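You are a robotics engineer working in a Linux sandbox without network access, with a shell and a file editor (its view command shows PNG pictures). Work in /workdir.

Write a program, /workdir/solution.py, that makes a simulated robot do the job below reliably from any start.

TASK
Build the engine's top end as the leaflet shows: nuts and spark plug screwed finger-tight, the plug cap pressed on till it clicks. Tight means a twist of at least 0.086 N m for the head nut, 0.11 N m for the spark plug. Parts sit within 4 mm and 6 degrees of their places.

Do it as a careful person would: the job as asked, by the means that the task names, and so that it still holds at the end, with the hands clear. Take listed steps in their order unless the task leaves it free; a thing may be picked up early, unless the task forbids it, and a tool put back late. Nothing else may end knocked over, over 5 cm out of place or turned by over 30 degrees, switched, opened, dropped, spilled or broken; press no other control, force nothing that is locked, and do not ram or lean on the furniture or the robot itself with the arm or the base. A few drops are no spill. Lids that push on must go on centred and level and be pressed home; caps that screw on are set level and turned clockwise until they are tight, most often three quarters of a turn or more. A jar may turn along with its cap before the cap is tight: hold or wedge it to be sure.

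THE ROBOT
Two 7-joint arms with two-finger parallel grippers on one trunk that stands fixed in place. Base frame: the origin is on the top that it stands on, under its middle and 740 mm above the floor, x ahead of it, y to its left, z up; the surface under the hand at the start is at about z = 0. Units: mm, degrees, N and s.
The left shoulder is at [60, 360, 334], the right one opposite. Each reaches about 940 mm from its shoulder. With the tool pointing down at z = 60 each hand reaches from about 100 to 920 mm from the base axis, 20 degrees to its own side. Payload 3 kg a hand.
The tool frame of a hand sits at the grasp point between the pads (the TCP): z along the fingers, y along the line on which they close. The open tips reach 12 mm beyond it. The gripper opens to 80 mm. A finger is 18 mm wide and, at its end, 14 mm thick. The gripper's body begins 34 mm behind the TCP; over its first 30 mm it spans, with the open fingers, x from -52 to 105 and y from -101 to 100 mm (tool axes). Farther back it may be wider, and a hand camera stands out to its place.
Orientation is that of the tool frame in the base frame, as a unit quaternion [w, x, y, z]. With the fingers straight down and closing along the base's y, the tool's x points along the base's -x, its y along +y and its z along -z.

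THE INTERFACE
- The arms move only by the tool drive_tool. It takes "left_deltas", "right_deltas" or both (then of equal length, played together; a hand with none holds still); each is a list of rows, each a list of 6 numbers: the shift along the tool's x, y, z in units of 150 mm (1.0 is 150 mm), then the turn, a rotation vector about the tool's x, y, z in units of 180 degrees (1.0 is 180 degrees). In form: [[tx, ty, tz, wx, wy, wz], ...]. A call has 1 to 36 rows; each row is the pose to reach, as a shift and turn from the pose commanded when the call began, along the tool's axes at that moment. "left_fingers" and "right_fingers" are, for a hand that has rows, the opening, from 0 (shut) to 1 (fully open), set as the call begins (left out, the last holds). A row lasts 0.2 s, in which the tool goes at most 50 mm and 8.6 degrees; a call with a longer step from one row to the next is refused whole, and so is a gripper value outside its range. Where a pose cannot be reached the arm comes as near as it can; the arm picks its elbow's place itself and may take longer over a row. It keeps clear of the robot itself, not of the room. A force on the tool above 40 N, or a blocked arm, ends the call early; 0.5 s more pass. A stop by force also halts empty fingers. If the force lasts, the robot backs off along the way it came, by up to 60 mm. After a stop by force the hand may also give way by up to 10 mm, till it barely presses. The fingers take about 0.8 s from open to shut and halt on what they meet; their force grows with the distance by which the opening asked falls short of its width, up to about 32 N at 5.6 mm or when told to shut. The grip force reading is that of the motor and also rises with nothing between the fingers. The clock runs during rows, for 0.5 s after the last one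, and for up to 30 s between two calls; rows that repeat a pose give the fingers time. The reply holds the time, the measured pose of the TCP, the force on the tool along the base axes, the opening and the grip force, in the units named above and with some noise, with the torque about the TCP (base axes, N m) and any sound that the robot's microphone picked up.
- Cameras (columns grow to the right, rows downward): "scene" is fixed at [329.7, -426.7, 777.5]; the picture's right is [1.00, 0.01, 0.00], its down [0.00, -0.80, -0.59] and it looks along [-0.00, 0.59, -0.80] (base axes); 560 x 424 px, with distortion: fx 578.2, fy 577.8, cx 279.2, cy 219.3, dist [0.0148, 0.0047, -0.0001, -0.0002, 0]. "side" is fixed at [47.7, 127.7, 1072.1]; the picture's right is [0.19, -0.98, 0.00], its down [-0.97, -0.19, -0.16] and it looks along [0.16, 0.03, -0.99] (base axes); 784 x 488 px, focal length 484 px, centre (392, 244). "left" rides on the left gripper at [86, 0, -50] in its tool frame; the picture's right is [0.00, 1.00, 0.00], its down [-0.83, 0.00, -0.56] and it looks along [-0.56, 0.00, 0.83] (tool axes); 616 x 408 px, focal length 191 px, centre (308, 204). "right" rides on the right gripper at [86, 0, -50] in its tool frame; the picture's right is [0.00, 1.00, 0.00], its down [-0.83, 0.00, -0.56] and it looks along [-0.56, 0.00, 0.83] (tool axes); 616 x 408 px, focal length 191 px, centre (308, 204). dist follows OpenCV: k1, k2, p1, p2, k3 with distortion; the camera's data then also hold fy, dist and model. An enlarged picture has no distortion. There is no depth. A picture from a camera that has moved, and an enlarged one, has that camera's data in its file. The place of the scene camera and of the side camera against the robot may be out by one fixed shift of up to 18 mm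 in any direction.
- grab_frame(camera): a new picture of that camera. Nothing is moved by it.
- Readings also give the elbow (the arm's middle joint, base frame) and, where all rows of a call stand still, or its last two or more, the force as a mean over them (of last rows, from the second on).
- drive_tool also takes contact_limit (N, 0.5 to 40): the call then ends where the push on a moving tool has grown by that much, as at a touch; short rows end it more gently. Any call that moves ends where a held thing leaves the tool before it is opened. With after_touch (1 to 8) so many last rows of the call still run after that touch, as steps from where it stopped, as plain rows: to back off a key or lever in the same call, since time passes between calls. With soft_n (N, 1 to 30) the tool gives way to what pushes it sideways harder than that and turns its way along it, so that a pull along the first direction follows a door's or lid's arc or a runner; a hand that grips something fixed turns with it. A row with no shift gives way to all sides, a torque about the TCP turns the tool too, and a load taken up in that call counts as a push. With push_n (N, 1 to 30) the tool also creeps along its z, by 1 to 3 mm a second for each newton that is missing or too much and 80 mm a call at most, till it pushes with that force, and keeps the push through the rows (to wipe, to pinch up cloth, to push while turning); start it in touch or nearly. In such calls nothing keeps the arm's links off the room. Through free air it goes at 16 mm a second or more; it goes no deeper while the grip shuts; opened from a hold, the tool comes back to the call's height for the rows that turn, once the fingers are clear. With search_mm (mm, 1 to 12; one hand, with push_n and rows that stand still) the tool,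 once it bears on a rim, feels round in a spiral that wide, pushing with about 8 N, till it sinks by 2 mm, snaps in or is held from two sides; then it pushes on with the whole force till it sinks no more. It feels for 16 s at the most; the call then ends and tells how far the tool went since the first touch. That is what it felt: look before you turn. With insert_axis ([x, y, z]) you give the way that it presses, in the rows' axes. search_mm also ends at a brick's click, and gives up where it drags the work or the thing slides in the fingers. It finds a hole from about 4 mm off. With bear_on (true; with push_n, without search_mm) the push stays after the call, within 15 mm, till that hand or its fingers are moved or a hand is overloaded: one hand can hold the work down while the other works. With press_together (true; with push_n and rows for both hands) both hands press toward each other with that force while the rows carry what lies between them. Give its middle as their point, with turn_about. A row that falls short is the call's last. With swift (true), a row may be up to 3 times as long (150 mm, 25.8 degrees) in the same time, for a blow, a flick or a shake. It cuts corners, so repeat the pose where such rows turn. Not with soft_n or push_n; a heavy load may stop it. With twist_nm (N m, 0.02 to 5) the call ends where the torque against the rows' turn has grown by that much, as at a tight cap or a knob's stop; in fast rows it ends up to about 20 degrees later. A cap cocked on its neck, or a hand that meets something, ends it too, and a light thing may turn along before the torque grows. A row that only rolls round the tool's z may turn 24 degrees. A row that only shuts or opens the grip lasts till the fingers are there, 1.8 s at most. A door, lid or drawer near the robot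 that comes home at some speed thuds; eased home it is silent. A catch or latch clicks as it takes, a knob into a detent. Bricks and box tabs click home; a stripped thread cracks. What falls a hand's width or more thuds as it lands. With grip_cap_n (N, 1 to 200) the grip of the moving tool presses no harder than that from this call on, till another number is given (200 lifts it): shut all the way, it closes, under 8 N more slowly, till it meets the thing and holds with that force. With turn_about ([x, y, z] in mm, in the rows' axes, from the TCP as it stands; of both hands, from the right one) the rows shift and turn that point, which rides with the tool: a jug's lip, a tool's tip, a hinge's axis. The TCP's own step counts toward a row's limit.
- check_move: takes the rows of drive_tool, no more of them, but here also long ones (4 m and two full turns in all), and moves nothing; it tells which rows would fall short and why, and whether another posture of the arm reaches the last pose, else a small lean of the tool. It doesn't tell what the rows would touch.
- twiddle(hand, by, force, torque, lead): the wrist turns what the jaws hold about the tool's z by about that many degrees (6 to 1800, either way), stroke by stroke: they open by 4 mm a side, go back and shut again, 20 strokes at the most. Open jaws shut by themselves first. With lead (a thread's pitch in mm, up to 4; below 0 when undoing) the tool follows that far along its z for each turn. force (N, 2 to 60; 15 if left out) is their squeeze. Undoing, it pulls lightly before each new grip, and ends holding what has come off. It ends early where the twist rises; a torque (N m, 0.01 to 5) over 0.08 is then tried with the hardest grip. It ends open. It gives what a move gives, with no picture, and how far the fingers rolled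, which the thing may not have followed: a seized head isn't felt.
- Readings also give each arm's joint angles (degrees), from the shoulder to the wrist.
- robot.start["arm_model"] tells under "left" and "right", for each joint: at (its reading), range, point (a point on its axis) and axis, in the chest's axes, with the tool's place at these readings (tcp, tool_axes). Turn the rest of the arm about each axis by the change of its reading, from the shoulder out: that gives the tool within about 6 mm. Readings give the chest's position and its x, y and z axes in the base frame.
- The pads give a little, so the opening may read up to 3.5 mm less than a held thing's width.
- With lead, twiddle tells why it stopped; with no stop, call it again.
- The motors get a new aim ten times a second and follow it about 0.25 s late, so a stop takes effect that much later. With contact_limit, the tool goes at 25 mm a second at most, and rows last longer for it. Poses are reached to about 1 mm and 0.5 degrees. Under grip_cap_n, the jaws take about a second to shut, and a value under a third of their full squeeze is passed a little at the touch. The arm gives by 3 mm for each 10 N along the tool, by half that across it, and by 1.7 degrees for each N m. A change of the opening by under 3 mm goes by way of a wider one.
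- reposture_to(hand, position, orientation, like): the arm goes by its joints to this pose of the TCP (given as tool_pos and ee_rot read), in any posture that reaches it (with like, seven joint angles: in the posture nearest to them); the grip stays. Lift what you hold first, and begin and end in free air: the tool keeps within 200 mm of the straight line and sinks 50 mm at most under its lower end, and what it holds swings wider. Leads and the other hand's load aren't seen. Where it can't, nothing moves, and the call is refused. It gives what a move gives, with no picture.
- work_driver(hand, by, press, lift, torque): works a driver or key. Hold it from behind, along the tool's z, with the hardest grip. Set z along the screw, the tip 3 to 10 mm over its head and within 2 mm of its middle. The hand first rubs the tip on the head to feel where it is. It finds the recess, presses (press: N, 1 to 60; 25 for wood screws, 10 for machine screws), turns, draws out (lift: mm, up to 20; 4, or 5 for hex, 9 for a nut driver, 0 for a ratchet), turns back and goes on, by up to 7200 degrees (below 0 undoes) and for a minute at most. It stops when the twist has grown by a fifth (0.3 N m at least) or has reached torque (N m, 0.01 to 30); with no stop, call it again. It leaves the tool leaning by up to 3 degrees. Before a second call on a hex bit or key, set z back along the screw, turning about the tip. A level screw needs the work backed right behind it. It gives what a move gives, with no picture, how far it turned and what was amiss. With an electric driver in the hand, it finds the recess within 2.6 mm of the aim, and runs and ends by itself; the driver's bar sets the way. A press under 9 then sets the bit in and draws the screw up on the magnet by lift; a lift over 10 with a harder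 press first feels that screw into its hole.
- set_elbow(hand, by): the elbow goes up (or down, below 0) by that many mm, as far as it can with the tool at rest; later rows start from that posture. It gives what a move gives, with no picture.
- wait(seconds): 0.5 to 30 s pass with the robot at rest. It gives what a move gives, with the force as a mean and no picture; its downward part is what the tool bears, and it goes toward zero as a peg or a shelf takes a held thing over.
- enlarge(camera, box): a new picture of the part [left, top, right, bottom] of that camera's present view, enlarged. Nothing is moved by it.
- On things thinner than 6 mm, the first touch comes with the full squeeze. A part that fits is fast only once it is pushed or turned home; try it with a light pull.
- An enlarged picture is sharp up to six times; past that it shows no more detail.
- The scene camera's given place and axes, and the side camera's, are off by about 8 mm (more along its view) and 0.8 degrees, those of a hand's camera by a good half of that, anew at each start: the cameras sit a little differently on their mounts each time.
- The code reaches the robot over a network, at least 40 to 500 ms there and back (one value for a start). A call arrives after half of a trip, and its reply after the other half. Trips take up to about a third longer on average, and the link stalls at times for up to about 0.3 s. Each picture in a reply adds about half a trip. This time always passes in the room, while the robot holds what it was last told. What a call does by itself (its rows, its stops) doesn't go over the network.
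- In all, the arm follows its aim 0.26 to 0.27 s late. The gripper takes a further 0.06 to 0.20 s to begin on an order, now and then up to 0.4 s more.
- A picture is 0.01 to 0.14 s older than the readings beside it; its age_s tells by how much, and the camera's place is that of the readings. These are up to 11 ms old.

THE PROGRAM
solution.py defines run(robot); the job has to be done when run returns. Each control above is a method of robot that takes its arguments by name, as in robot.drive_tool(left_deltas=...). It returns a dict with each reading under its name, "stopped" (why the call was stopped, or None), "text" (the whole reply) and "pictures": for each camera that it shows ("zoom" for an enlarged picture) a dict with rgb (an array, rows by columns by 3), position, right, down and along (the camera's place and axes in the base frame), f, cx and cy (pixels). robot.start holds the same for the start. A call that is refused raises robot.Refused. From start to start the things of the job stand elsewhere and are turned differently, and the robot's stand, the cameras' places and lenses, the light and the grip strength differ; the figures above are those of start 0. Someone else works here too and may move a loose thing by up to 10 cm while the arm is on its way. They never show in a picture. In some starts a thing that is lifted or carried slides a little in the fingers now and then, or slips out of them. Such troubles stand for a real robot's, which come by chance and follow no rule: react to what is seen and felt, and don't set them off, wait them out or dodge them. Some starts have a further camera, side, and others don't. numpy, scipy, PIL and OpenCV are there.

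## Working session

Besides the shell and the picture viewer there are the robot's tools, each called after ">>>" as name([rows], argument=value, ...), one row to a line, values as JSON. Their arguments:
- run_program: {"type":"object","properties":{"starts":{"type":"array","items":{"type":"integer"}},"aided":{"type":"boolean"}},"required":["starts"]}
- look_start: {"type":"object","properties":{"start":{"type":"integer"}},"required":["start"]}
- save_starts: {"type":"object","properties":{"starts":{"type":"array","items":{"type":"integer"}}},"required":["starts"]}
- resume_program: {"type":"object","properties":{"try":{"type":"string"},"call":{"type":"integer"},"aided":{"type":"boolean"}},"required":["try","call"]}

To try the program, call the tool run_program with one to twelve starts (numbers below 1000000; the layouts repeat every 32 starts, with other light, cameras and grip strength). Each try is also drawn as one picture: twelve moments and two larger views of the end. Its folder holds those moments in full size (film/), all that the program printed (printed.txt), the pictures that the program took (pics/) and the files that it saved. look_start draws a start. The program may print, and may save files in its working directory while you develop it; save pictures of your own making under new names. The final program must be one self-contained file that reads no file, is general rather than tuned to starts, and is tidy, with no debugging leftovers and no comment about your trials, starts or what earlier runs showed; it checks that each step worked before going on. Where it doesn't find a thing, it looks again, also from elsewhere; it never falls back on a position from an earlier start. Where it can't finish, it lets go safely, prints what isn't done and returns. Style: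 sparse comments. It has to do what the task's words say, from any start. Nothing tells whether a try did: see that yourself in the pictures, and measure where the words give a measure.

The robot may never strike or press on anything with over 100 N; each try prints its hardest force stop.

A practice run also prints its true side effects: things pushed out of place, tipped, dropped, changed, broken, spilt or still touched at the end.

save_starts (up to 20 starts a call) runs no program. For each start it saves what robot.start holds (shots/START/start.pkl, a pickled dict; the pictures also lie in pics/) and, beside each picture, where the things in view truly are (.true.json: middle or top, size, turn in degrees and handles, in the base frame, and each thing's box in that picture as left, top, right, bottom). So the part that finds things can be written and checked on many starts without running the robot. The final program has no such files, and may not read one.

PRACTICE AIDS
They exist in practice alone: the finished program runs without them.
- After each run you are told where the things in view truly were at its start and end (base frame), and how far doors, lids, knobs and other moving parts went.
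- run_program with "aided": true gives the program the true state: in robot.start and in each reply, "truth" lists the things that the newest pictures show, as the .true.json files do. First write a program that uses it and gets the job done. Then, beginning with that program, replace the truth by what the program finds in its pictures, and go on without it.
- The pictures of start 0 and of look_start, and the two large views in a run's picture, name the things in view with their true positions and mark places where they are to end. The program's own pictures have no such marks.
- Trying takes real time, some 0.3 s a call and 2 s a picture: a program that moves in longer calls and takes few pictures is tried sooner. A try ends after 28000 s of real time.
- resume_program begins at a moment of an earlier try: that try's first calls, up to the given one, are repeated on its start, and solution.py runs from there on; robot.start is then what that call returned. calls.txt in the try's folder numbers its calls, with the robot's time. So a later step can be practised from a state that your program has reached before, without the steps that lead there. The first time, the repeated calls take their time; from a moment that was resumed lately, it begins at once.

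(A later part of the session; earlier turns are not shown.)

View /workdir/v/a.png

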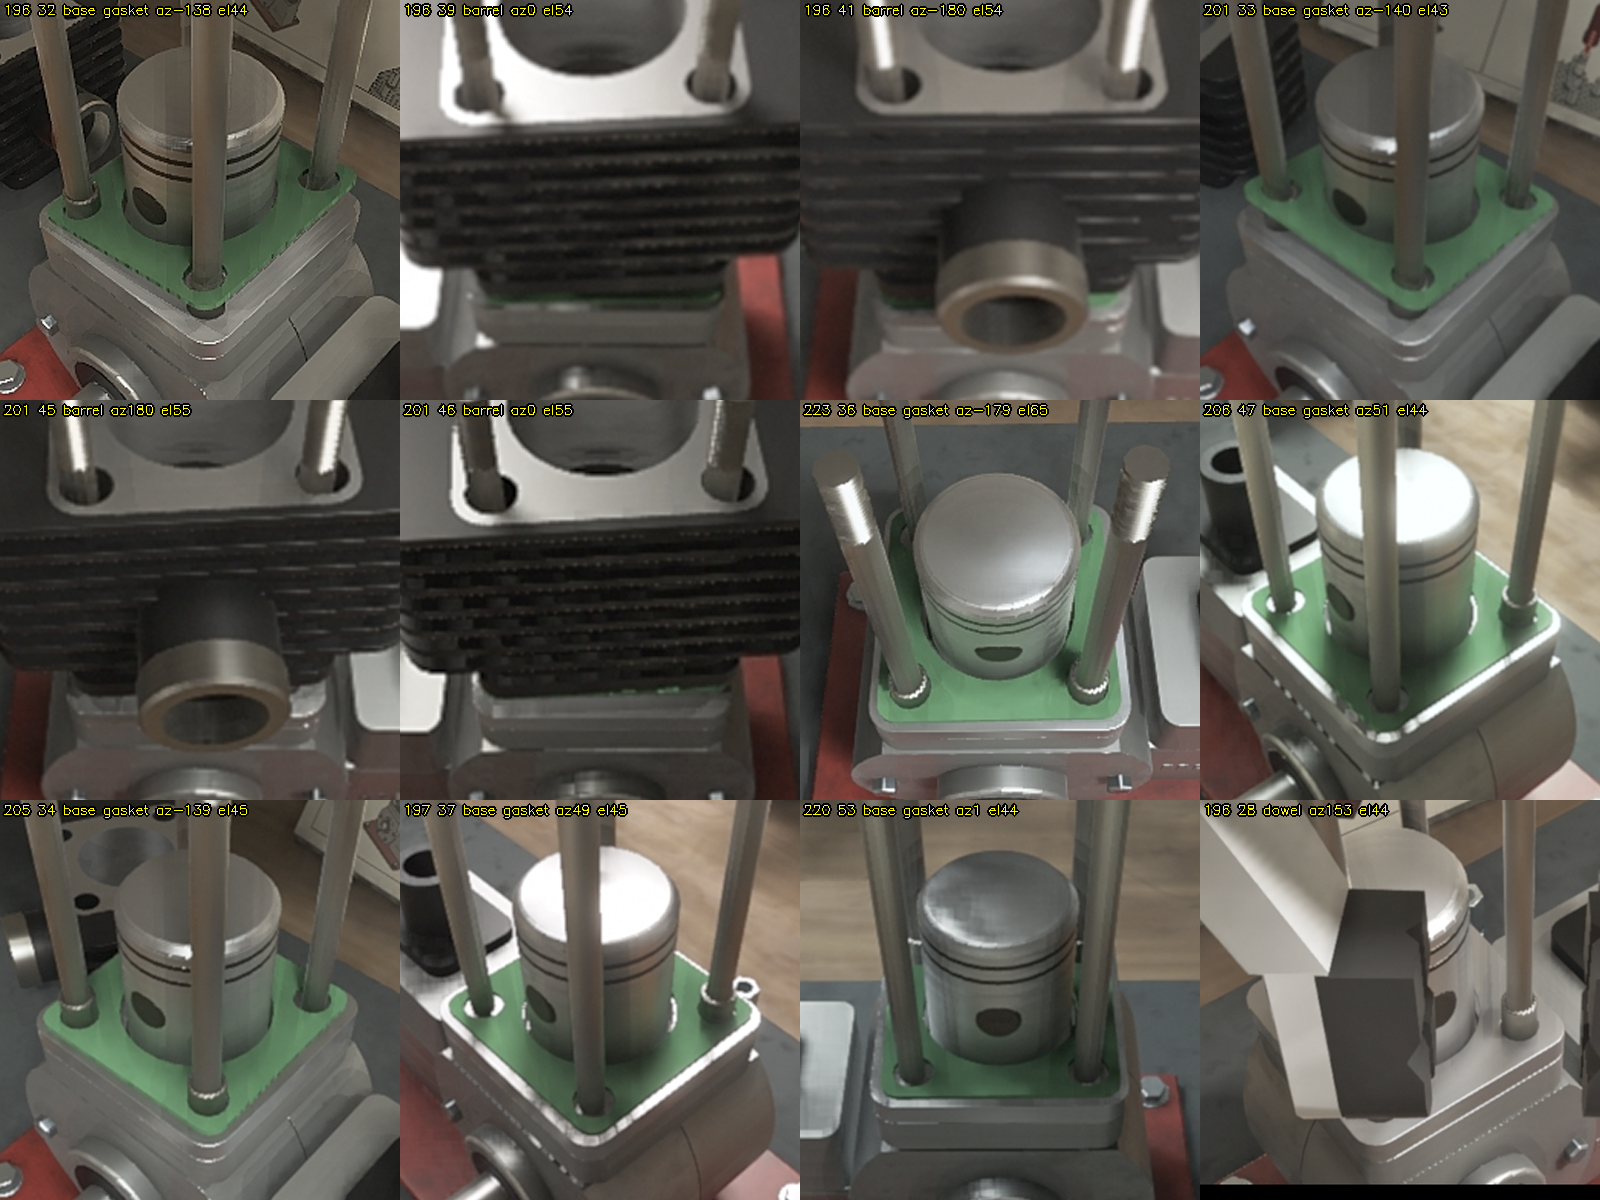

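```bash
cd /workdir && for s in 223 205 197 201 220 206 211 196; do echo "#### $s"; grep -E -B2 -A1 "NOTE|TROUBLE|blocked|REFUSED|not fed|astray" runs/030_start$s/log.txt | grep -v -E "checkpoint|truth" | cut -c1-230 | head -$([ $s = 223 ] && echo 50 || ([ $s = 201 -o $s = 196 -o $s = 211 -o $s = 206 ] && echo 0 || echo 24)); done; grep -h -E "force on|40 N" runs/030_start201/log.txt | cut -c1-250
```

```text
#### 223
[76 140s p17] confirm spark plug [0.77] [ 0.07 -0.04  0.2 ]
[78 143s p17] gripped 11.30 [-0.5 -0.5  0.1] [-0.39 -0.32 48.6 ]
[82 150s p17] REFUSED reposture_to was refused: it found no way there; nothing moved {'position': array([394.22,  -3.55, 173.81]), 'like': array([ 94.54,  11.45, -59.54, 142.1 , -95.01,  -9.99, -45.14])} right [(array([ 19.7, -45.
[87 157s p18] in hand [ 0.07 -0.39  0.46] [-0.16  0.5   1.04] 0.89 11.30
--
[266 449s p33] ===== base gasket real 728 cpu 88 mem 226
[266 449s p33] take base gasket left 10.00 [13.   0.  13.5] 77 [-75.79 244.99  18.64] 0.00
[274 465s p33] REFUSED reposture_to was refused: it found no way there; nothing moved {'position': array([598.12, 269.52, 707.95]), 'like': array([-19.07, -27.89,  20.66, 115.24,  49.04,  34.43,  10.43])} left [(array([-62.7, -54.
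[280 475s p33] REFUSED reposture_to was refused: it found no way there; nothing moved {'position': array([207.89, 400.15, 120.  ]), 'like': array([-100.91,   11.25,   97.6 ,  164.48,  155.92,  -29.39,   20.  ])} left [(array([-78.
[281 477s p33] NOTE drive_tool None ["left hand out of reach, approached as far as the arm can: row 4 (row 4: the arm would meet the robot's body; short by 11.0 mm and 2.0 degrees)"]
[283 478s p34] confirm base gasket [0.94 0.94] [ 0.48 -0.48  0.05]
[286 483s p35] confirm base gasket [0.85] [0.03 0.02 0.01]
[291 490s p35] gripped 61.80 [0.21 0.52 0.52] [-11.    -0.69  13.91]
[293 493s p35] NOTE drive_tool None ["left hand out of reach, approached as far as the arm can: row 2 (row 2: the arm would meet the robot's body; short by 14.0 mm and 0.0 degrees)"]
[294 493s p35] REFUSED reposture_to was refused: it found no way there; nothing moved {'position': array([405.92, 378.31, 121.77]), 'like': array([-51.32,  -5.97,  62.21, 162.06, 108.69,   5.95, -36.67])} left [(array([-85.8,  11.
[297 500s p35] REFUSED reposture_to was refused: it found no way there; nothing moved {'position': array([419.7 , 189.06, 213.36]), 'like': array([-16.85, -23.34,  41.22, 159.61,  63.99,  38.71, -96.33])} left [(array([-89.5,   6.
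[304 515s p36] in hand [-0.04  0.45  0.41] [-0.03  0.03  0.51] 0.92 61.80
--
[379 652s p42] confirm head gasket [0.85 0.85] [ 0.21 -0.14  0.49]
[382 657s p43] confirm head gasket [0.83] [ 0.13 -0.11  0.34]
[388 664s p43] NOTE drive_tool stopped in row 1 (right hand): the force on the tool passed its limit at 40 N (the readings are from after the stop); the commanded pose is now the measured one []
[388 664s p43] gripped 74.50 [-1.82 -1.96  6.4 ] [ 0.06 -0.66 12.38]
[390 667s p43] TROUBLE the head gasket was not gripped
[395 675s p43] REFUSED reposture_to was refused: it found no way there; nothing moved {'position': array([ 216.73, -154.51,   89.78]), 'like': array([ 133.26,   -0.07, -100.02,  166.  , -125.72,   -4.98,   45.67])} right [(array([
[396 677s p43] NOTE drive_tool None ["right hand out of reach, approached as far as the arm can: row 3 (row 3: the arm would meet the robot's body; short by 8.0 mm and 1.0 degrees)"]
[403 688s p44] inspect head gasket [-0.23 -0.08 -0.1 ] [ 0.  0. -1.] 0.00 [0. 0. 0. 0. 0. 0. 0. 0. 0. 0. 0. 0.]
--
[415 710s p46] inspect head gasket [ 0.1  -0.05 -0.02] [ 0.  0. -1.] 0.00 [0. 0. 0. 0. 0. 0. 0. 0. 0. 0. 0. 0.]
[415 710s p46] search head gasket [-239.27 -300.38    1.59]
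[437 747s p48] REFUSED reposture_to was refused: it found no way there; nothing moved {'position': array([ 120.1 , -137.32,  148.05]), 'like': array([  26.78,  -27.51,   54.46,  166.  , -156.  ,  -16.87, -148.17])} right [(array([
[439 753s p48] NOTE drive_tool None ["right hand out of reach, approached as far as the arm can: row 2 (row 2: the arm would meet the robot's body; short by 5.0 mm and 3.0 degrees)"]
[442 756s p49] examined head gasket [-233.03 -289.      0.78] 2 [('head gasket', np.float64(0.92), 0), ('head gasket', np.float64(0.9), 0), ('head gasket', np.float64(0.09), 0)]
--
[456 781s p51] confirm head gasket [0.78] [-0.15  0.03 -0.08]
[458 784s p51] gripped 62.00 [-0.52 -0.36  0.5 ] [ 0.19  0.2  11.52]
[460 787s p51] TROUBLE no free way for the right arm
[463 798s p52] in hand [-0.5  -0.49  0.07] [0.11 0.15 0.12] 0.87 62.00
--
[490 846s p54] confirm head gasket [0.81] [0.07 0.07 0.16]
[492 849s p54] gripped 61.90 [-0.04 -0.4   0.23] [-0.07 -0.11 11.31]
[495 853s p54] REFUSED reposture_to was refused: it found no way there; nothing moved {'position': array([175.04, -28.53, 207.77]), 'like': array([ -1.19,  -1.67,  78.54, 136.46,  -8.48,  67.76,  -2.  ])} left [(array([ -1. ,  28.
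[497 856s p54] REFUSED reposture_to was refused: it found no way there; nothing moved {'position': array([250.78,  93.11, 233.75]), 'like': array([ -1.38, -31.55,  60.48, 148.92,  14.64,  71.82,   4.5 ])} left [(array([-12.5,  16.
[499 859s p54] REFUSED reposture_to was refused: it found no way there; nothing moved {'position': array([270.  , 154.96, 300.02]), 'like': array([ -1.57, -61.42,  42.42, 161.39,  37.76,  75.88,  11.  ])} left [(array([-57.5,  32.
[500 861s p54] NOTE drive_tool stopped in row 6 (left hand): the force on the tool passed its limit at 57 N (the readings are from after the stop); the commanded pose is now the measured one []
[500 861s p54] TROUBLE the left arm does not get to [270. 155. 300.]
[513 892s p55] in hand [-0.6  -0.02  0.43] [ 0.4  -5.8  -1.16] 0.15 62.20
--
[695 1490s p71] take nut right 0.00 [ 0.  0. 17.] 27 [-117.28   17.32   -0.19] 0.00
[701 1503s p72] confirm nut [0.87 0.87] [-0.23  1.13  0.01]
[702 1505s p72] NOTE drive_tool None ["right hand out of reach, approached as far as the arm can: row 2 (row 2: the arm would meet the robot's body; short by 6.0 mm and 0.0 degrees)"]
#### 205
[160 227s p24] ===== dowel real 511 cpu 78 mem 224
[160 227s p24] take dowel right 40.00 [ 0.    4.18 19.98] 24 [-241.26 -119.98    0.1 ] 0.00
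[165 235s p24] NOTE drive_tool None ['right hand out of reach, approached as far as the arm can: row 7 (row 7: the arm would meet the other arm; short by 4.0 mm and 0.0 degrees)']
[165 235s p24] the right hand fell short of [79. 39. 89.]
--
[249 377s p33] confirm base gasket [0.78] [ 0.01  0.   -0.05]
[251 379s p33] gripped 62.20 [0.09 0.2  0.09] [28.58  0.24  4.59]
[253 381s p33] REFUSED reposture_to was refused: it found no way there; nothing moved {'position': array([451.81, 247.38, 178.6 ]), 'like': array([-15.39, -12.  ,  33.29, 159.29,  83.33,  25.18, -62.7 ])} left [(array([-47.6,  14.
[260 398s p34] in hand [-0.15  0.37  0.11] [-0.07 -0.19 -0.3 ] 0.84 62.20
--
[419 646s p50] confirm nut [0.74] [-0.01 -0.02  0.01]
[421 649s p50] gripped 12.60 [-0.45 -0.46  0.42] [ 0.23 -0.22 17.43]
[428 660s p50] REFUSED reposture_to was refused: it found no way there; nothing moved {'position': array([394.12, -63.02, 118.56]), 'like': array([ 88.09,   9.82, -47.44, 149.23, -78.67,  14.83, -17.68])} right [(array([  0.6, -10
[430 662s p50] REFUSED reposture_to was refused: it found no way there; nothing moved {'position': array([ 364.52, -212.83,   87.31]), 'like': array([ 59.08,   7.15, -23.58, 153.77, -34.53,  43.96, -37.06])} right [(array([  0.6, 
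[431 665s p50] NOTE drive_tool None ['right hand out of reach, approached as far as the arm can: row 9 (row 9: joint 5, 6 at its end (1 is at the shoulder); short by 11.0 mm and 4.0 degrees)']
[431 665s p50] TROUBLE the right arm does not get to [ 365. -213.   87.]
[436 678s p51] in hand [-0.03  0.1  -0.43] [ 0.31  1.11 -0.71] 1.01 12.60
--
[471 725s p54] in hand [ 0.65  0.22 -0.46] [ 0.12  1.65 -0.1 ] 1.09 12.60
[471 725s p54] host [-0.47  0.53  0.25] 0.43 [  0.19  -1.34 169.  ]
[478 730s p54] NOTE drive_tool stopped in row 1 (right hand): the force on the tool passed its limit at 40 N (the readings are from after the stop); the commanded pose is now the measured one []
[483 734s p54] fed 0 -0.30 [ 0.54  0.79 -7.3 ] [0.3  0.33 5.74]
--
[539 1098s p61] confirm nut [0.74] [ 0.07 -0.13  0.18]
#### 197
[168 289s p28] host [-0.16  0.2   0.03] 0.41 [0. 0. 0.]
[177 297s p28] caught 0 40.11 [-0.29  0.09 -6.89] [-0.58 -1.04  4.47]
[215 331s p28] not fed 40.11
[217 332s p29] in hand [-0.14 -0.37  0.07] [0.73 0.02 0.  ] 1.15 9.50
--
[327 466s p36] confirm base gasket [0.9] [-0.04 -0.04 -0.06]
[329 469s p36] gripped 61.90 [ 0.6 -0.2  1.3] [27.32  0.21  9.07]
[334 475s p36] REFUSED reposture_to was refused: it found no way there; nothing moved {'position': array([536.17, 360.95, 211.77]), 'like': array([-24.58,  -4.26,  31.53, 147.07, 108.76,   8.61, -91.7 ])} left [(array([ -53.1,   1
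[342 489s p37] in hand [ 0.55 -0.38  0.12] [-0.07  0.19  0.14] 0.83 61.90
--
[531 792s p55] in hand [-0.9   0.33 -1.1 ] [ 0.04  0.47 -0.14] 0.96 12.80
[531 792s p55] host [0.6  0.69 0.43] 0.37 [  0.33  -0.3  169.  ]
[538 799s p55] NOTE drive_tool stopped in row 1 (right hand): the force on the tool passed its limit at 40 N (the readings are from after the stop); the commanded pose is now the measured one []
[540 800s p55] fed 0 -0.26 [ 1.77 -0.49 -7.26] [-0.08 -1.19  4.21]
--
[579 1149s p60] take nut right 0.00 [-0. -0. 17.] 27 [145.32 -50.76  -0.33] 0.00
[584 1159s p61] confirm nut [0.93 0.93] [1.32 3.3  0.  ]
[586 1162s p61] blocked [ 0.04  0.59 18.15] [-0.39  0.03  1.57]
[587 1164s p61] take nut right 0.00 [-0.  0. 17.] 27 [146.64 -47.46  -0.33] 0.00
--
[740 1715s p79] caught 1 7.54 [ 0.85 -0.26 -3.86] [-0.82  4.86  4.05]
[745 1721s p79] caught 2 3.14 [ 1.4  -0.54 -8.26] [-0.92 -0.34  8.65]
[799 1794s p79] not fed 3.66
[801 1795s p79] pull False [ 0.98  1.96 -0.75] 2.70
#### 201
#### 220
[75 115s p17] confirm reed valve [0.71] [ 0.01  0.12 -0.13]
[77 117s p17] gripped 23.30 [0.7 1.5 1.1] [-0.05 -0.43 47.18]
[79 121s p17] NOTE drive_tool stopped in row 6 (right hand): the held thing left the tool; the commanded pose is now the measured one ['stopped in row 6 (right hand): the held thing left the tool; the commanded pose is now the mea
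[79 121s p17] TROUBLE the reed valve slipped out of the fingers
[87 134s p18] inspect reed valve [ 0.09 -0.17 -0.01] [-1.  -0.5  6. ] 0.21 [ 0.12  0.12  0.1   0.02 -0.05 -0.04  0.13  0.21  0.2   0.18  0.15  0.14]
--
[403 650s p52] confirm base gasket [0.84] [0.05 0.03 0.23]
[405 652s p52] gripped 62.40 [-1.34  0.81  1.58] [29.17  0.37  4.33]
[409 657s p52] REFUSED reposture_to was refused: it found no way there; nothing moved {'position': array([448.02, 232.58, 205.85]), 'like': array([ 10.72, -15.92,  11.04, 162.19,  54.49,  18.06,  26.85])} left [(array([-15.6,   5.
[415 667s p53] in hand [ 0.02  0.67 -0.01] [0.12 0.36 0.28] 0.77 62.40
--
[725 1177s p74] pull False [ 3.1  -0.89 -0.7 ] 1.90
[732 1182s p74] pull False [ 0.3  -1.09  0.9 ] 2.70
[735 1185s p74] not fed 1.67
[739 1188s p74] pull False [ 0.8   4.41 -2.2 ] 1.90
--
[893 1934s p91] confirm plug cap [0.88] [ 0.03 -0.06  0.12]
[895 1936s p91] gripped 19.60 [-0.58  0.35  1.02] [ 0.41 -1.19 39.92]
[896 1938s p91] TROUBLE the plug cap slipped out of the fingers
[903 1946s p92] inspect plug cap [-0.15 -1.44  0.07] [ 1.   0.5 -1. ] 0.37 [0.37 0.28 0.28 0.23 0.19 0.21 0.21 0.2  0.21 0.18 0.14 0.12]
--
[956 2024s p99] caught 0 27.60 [ -0.87   0.51 -13.8 ] [ 2.18 -2.86  5.03]
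[978 2045s p99] fed 3 -0.19 [ -2.49   1.54 -41.59] [0.68 1.14 7.23]
[979 2046s p99] NOTE drive_tool None ['heard: snap']
#### 206
#### 211
#### 196
[200 314s p28] NOTE drive_tool stopped in row 1 (left hand): the force on the tool passed its limit at 40 N (the readings are from after the stop); the commanded pose is now the measured one []
```

```bash
cd /workdir && grep -E "found|examined|survey|search" runs/030_start211/log.txt | sed 's/np.float64//g' | cut -c1-200 | head -40; echo; grep -E "found plug cap|examined plug cap|survey|search|take plug cap|confirm plug cap|TROUBLE" runs/030_start206/log.txt | sed 's/np.float64//g' | cut -c1-220 | head -40
```

```text
[45 48s p10] found barrel 1.06 [ 61.16 150.84  33.4 ] 0.00 None
[45 48s p10] found head 1.05 [ 42.53 274.32  12.19] 0.01 None
[45 48s p10] found base gasket 1.06 [-75.04 245.12  18.87] 0.00 None
[45 48s p10] found head gasket 0.93 [-74.97 144.94  19.19] 0.00 None
[45 48s p10] found spark plug 1.06 [ -55.33 -314.22   36.66] 0.00 None
[45 48s p10] found reed valve 1.02 [-116.92   32.14   25.05] 0.00 None
[45 48s p10] found plug cap 1.01 [  72.85 -364.03   24.65] 0.00 None
[45 48s p10] found nut 1.06 [ -40.56 -189.11    8.69] 0.00 None
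[45 48s p10] found nut 1.06 [  -0.89 -170.74    8.65] 0.00 None
[45 48s p10] found nut 1.05 [-122.33 -258.44    8.71] 0.00 None
[45 48s p10] found nut 0.89 [114.25  33.88   8.56] 0.00 None
[45 48s p10] found dowel 1.05 [ 96.41 -30.94   8.03] 0.00 None
[45 48s p10] found dowel 0.90 [  76.47 -403.04    8.05] 0.00 None
[45 48s p10] survey [('barrel', 61.0, 151.0, 33.0, 0, 1.06), ('head', 43.0, 274.0, 12.0, 0, 1.05), ('base gasket', -75.0, 245.0, 19.0, 0, 1.06), ('head gasket', -75.0, 145.0, 19.0, 0, 0.93), ('spark p
[61 99s p12] REFUSED reposture_to was refused: it found no way there; nothing moved {'position': array([196.  , 830.45, 195.87]), 'like': array([   3.87,   38.42,  -77.68,  124.76, -156.  ,  -19.18,  
[156 244s p22] search dowel [  77.08 -403.12    8.03]
[172 273s p25] examined dowel [  76.42 -403.09    8.  ] 2 [('dowel', (0.9), 0), ('dowel', (0.36), 88), ('dowel', (0.26), 90), ('dowel', (0.26), 90)]
[172 273s p25] found dowel 0.67 [  76.76 -403.08    8.02] 0.00 None
[172 273s p25] searched [(77.0, -403.0, 8.0, 0, 0.67)] cpu 55
[183 291s p28] search dowel [  76.98 -403.25    8.  ]
[200 324s p31] examined dowel [ -50.91 -374.08    5.11] 2 [('dowel', (0.14), 95), ('dowel', (0.13), 95), ('dowel', (0.12), 95), ('dowel', (0.1), 87)]
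[206 334s p33] examined dowel [  76.62 -403.11    7.99] 2 [('dowel', (1.04), 0), ('dowel', (0.34), 90), ('dowel', (0.26), 90), ('dowel', (0.24), 90)]
[254 423s p40] examined dowel [-55.18  60.05   8.08] 2 [('dowel', (0.57), 88), ('dowel', (0.34), 91), ('dowel', (0.31), 89), ('dowel', (0.29), 0)]
[263 442s p42] examined dowel [  92.37 -367.71    4.95] 2 [('dowel', (0.27), 91), ('dowel', (0.24), 91), ('dowel', (0.12), 91), ('dowel', (0.08), 0)]
[273 467s p44] examined dowel [  47.77 -186.63   36.25] 2 [('dowel', (0.24), 90), ('dowel', (0.22), 90), ('dowel', (0.17), 90), ('dowel', (0.11), 90)]
[277 477s p45] examined dowel [ 137.82 -427.64    4.83] 1 [('dowel', (0.25), 90)]
[315 553s p51] examined dowel [ 137.91 -323.5     5.03] 2 [('dowel', (0.16), 92), ('dowel', (0.15), 92), ('dowel', (0.14), 92)]
[322 568s p53] examined dowel [  44.3  -302.48   37.13] 2 [('dowel', (0.36), 89), ('dowel', (0.25), 89), ('dowel', (0.18), 91), ('dowel', (0.16), 90)]
[327 579s p54] examined dowel [-52.39 281.08   5.06] 1 [('dowel', (0.13), 90)]
[334 595s p56] examined dowel [-52.74 177.7    5.05] 2 [('dowel', (-0.02), 89), ('dowel', (-0.03), 90), ('dowel', (-0.03), 90)]
[369 660s p62] examined dowel [  81.27 -302.27   34.3 ] 2 [('dowel', (0.23), 90), ('dowel', (0.18), 90)]
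[376 674s p64] examined dowel [  48.59 -302.53   38.36] 2 [('dowel', (0.54), 90), ('dowel', (0.26), 94), ('dowel', (0.13), 92), ('dowel', (0.11), 90)]
[384 689s p66] examined dowel [51.95 60.18 11.17] 2 [('dowel', (0.38), 90), ('dowel', (0.26), 91), ('dowel', (0.2), 0), ('dowel', (0.15), 0)]
[396 708s p68] examined dowel [-107.77 -372.79    4.19] 2 [('dowel', (0.15), 90), ('dowel', (0.11), 90), ('dowel', (0.11), 90), ('dowel', (0.07), 90)]
[404 722s p69] examined dowel [-100.29  357.75    4.96] 1 [('dowel', (0.41), 90)]
[404 722s p69] survey [('barrel', 61.0, 151.0, 33.0, 0, 1.06), ('head', 43.0, 274.0, 12.0, 0, 1.05), ('base gasket', -75.0, 245.0, 19.0, 0, 1.06), ('head gasket', -75.0, 145.0, 19.0, 0, 0.93), ('spark
[404 722s p69] searched [] cpu 168
[404 722s p69] search dowel None
[444 808s p75] examined dowel [  52.05 -110.73    9.44] 2 [('dowel', (0.49), 90), ('dowel', (0.31), 91), ('dowel', (0.23), 95), ('dowel', (0.19), 0)]
[478 880s p80] examined dowel [-56.97 211.34   5.08] 1 [('dowel', (0.19), 90), ('dowel', (0.08), 90), ('dowel', (0.08), 90)]

[74 119s p17] examined plug cap [  70.03 -159.74   10.73] 2 [('plug cap', (0.51), 90), ('plug cap', (0.36), 91), ('plug cap', (0.19), 92), ('plug cap', (0.15), 0)]
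[104 145s p21] survey [('barrel', -59.0, 362.0, 33.0, 0, 0.88), ('head', 92.0, 304.0, 12.0, 0, 1.01), ('base gasket', -75.0, 245.0, 19.0, 0, 0.94), ('head gasket', -75.0, 145.0, 19.0, 0, 0.8), ('spark plug', -69.0, -405.
[389 558s p43] TROUBLE the left arm does not get to [434. 175. 230.]
[793 1833s p82] search plug cap None
[829 1910s p88] examined plug cap [  70.04 -161.11    9.89] 2 [('plug cap', (0.83), 90), ('plug cap', (0.19), 95), ('plug cap', (0.12), 180), ('plug cap', (0.1), 96)]
[829 1910s p88] found plug cap 0.83 [  69.47 -160.77   10.13] 90.11 None
[829 1910s p88] survey [('plug cap', 69.0, -161.0, 10.0, 90, 0.83)] missing [] cpu 257
[829 1910s p88] searched [(69.0, -161.0, 10.0, 90, 0.83)] cpu 257
[829 1910s p88] TROUBLE no hand gets at the plug cap
[836 1930s p90] search plug cap [  69.47 -160.77   10.13]
[940 2118s p105] examined plug cap [  39.84 -109.74   15.72] 2 [('plug cap', (0.15), 89), ('plug cap', (0.14), 93), ('plug cap', (0.13), 91), ('plug cap', (0.11), 177)]
[940 2118s p105] survey [] missing ['plug cap'] cpu 374
[940 2118s p105] searched [] cpu 374
[940 2118s p105] search plug cap None
[982 2205s p111] examined plug cap [-35.75  59.06  14.91] 2 [('plug cap', (0.29), 95), ('plug cap', (0.2), 94), ('plug cap', (0.2), 93), ('plug cap', (0.18), 95)]
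[1043 2306s p118] survey [] missing ['plug cap'] cpu 464
[1043 2306s p118] searched [] cpu 464
[1043 2306s p118] TROUBLE the plug cap was not found
[1052 2338s p120] search plug cap [  0.    0.  240.1]
[1139 2484s p132] examined plug cap [-46.96 -91.99  17.46] 2 [('plug cap', (0.42), 86), ('plug cap', (0.39), 92), ('plug cap', (0.35), 97), ('plug cap', (0.3), 94)]
[1161 2504s p135] survey [] missing ['plug cap'] cpu 547
[1161 2504s p135] searched [] cpu 547
[1161 2504s p135] search plug cap None
[1240 2672s p148] examined plug cap [  69.72 -160.99   10.2 ] 2 [('plug cap', (0.86), 90), ('plug cap', (0.25), 94), ('plug cap', (0.19), 98), ('plug cap', (0.16), 90)]
[1240 2672s p148] found plug cap 0.65 [  69.19 -160.76    9.61] 89.65 None
[1240 2672s p148] survey [('plug cap', 69.0, -161.0, 10.0, 90, 0.65)] missing [] cpu 644
[1240 2672s p148] searched [(69.0, -161.0, 10.0, 90, 0.65)] cpu 644
[1240 2672s p148] TROUBLE no hand gets at the plug cap
[1251 2698s p150] search plug cap [  69.19 -160.76    9.61]
[1302 2799s p158] examined plug cap [  69.82 -161.01    9.8 ] 2 [('plug cap', (0.85), 90), ('plug cap', (0.31), 93), ('plug cap', (0.14), 177), ('plug cap', (0.12), 0)]
[1302 2799s p158] found plug cap 0.85 [  69.45 -160.81   10.51] 90.07 None
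[1302 2799s p158] survey [('plug cap', 69.0, -161.0, 11.0, 90, 0.85)] missing [] cpu 695
[1302 2799s p158] searched [(69.0, -161.0, 11.0, 90, 0.85)] cpu 695
[1302 2799s p158] TROUBLE no hand gets at the plug cap
[1312 2825s p160] search plug cap [  69.45 -160.81   10.51]
[1400 2966s p173] survey [] missing ['plug cap'] cpu 802
[1400 2966s p173] searched [] cpu 802
```

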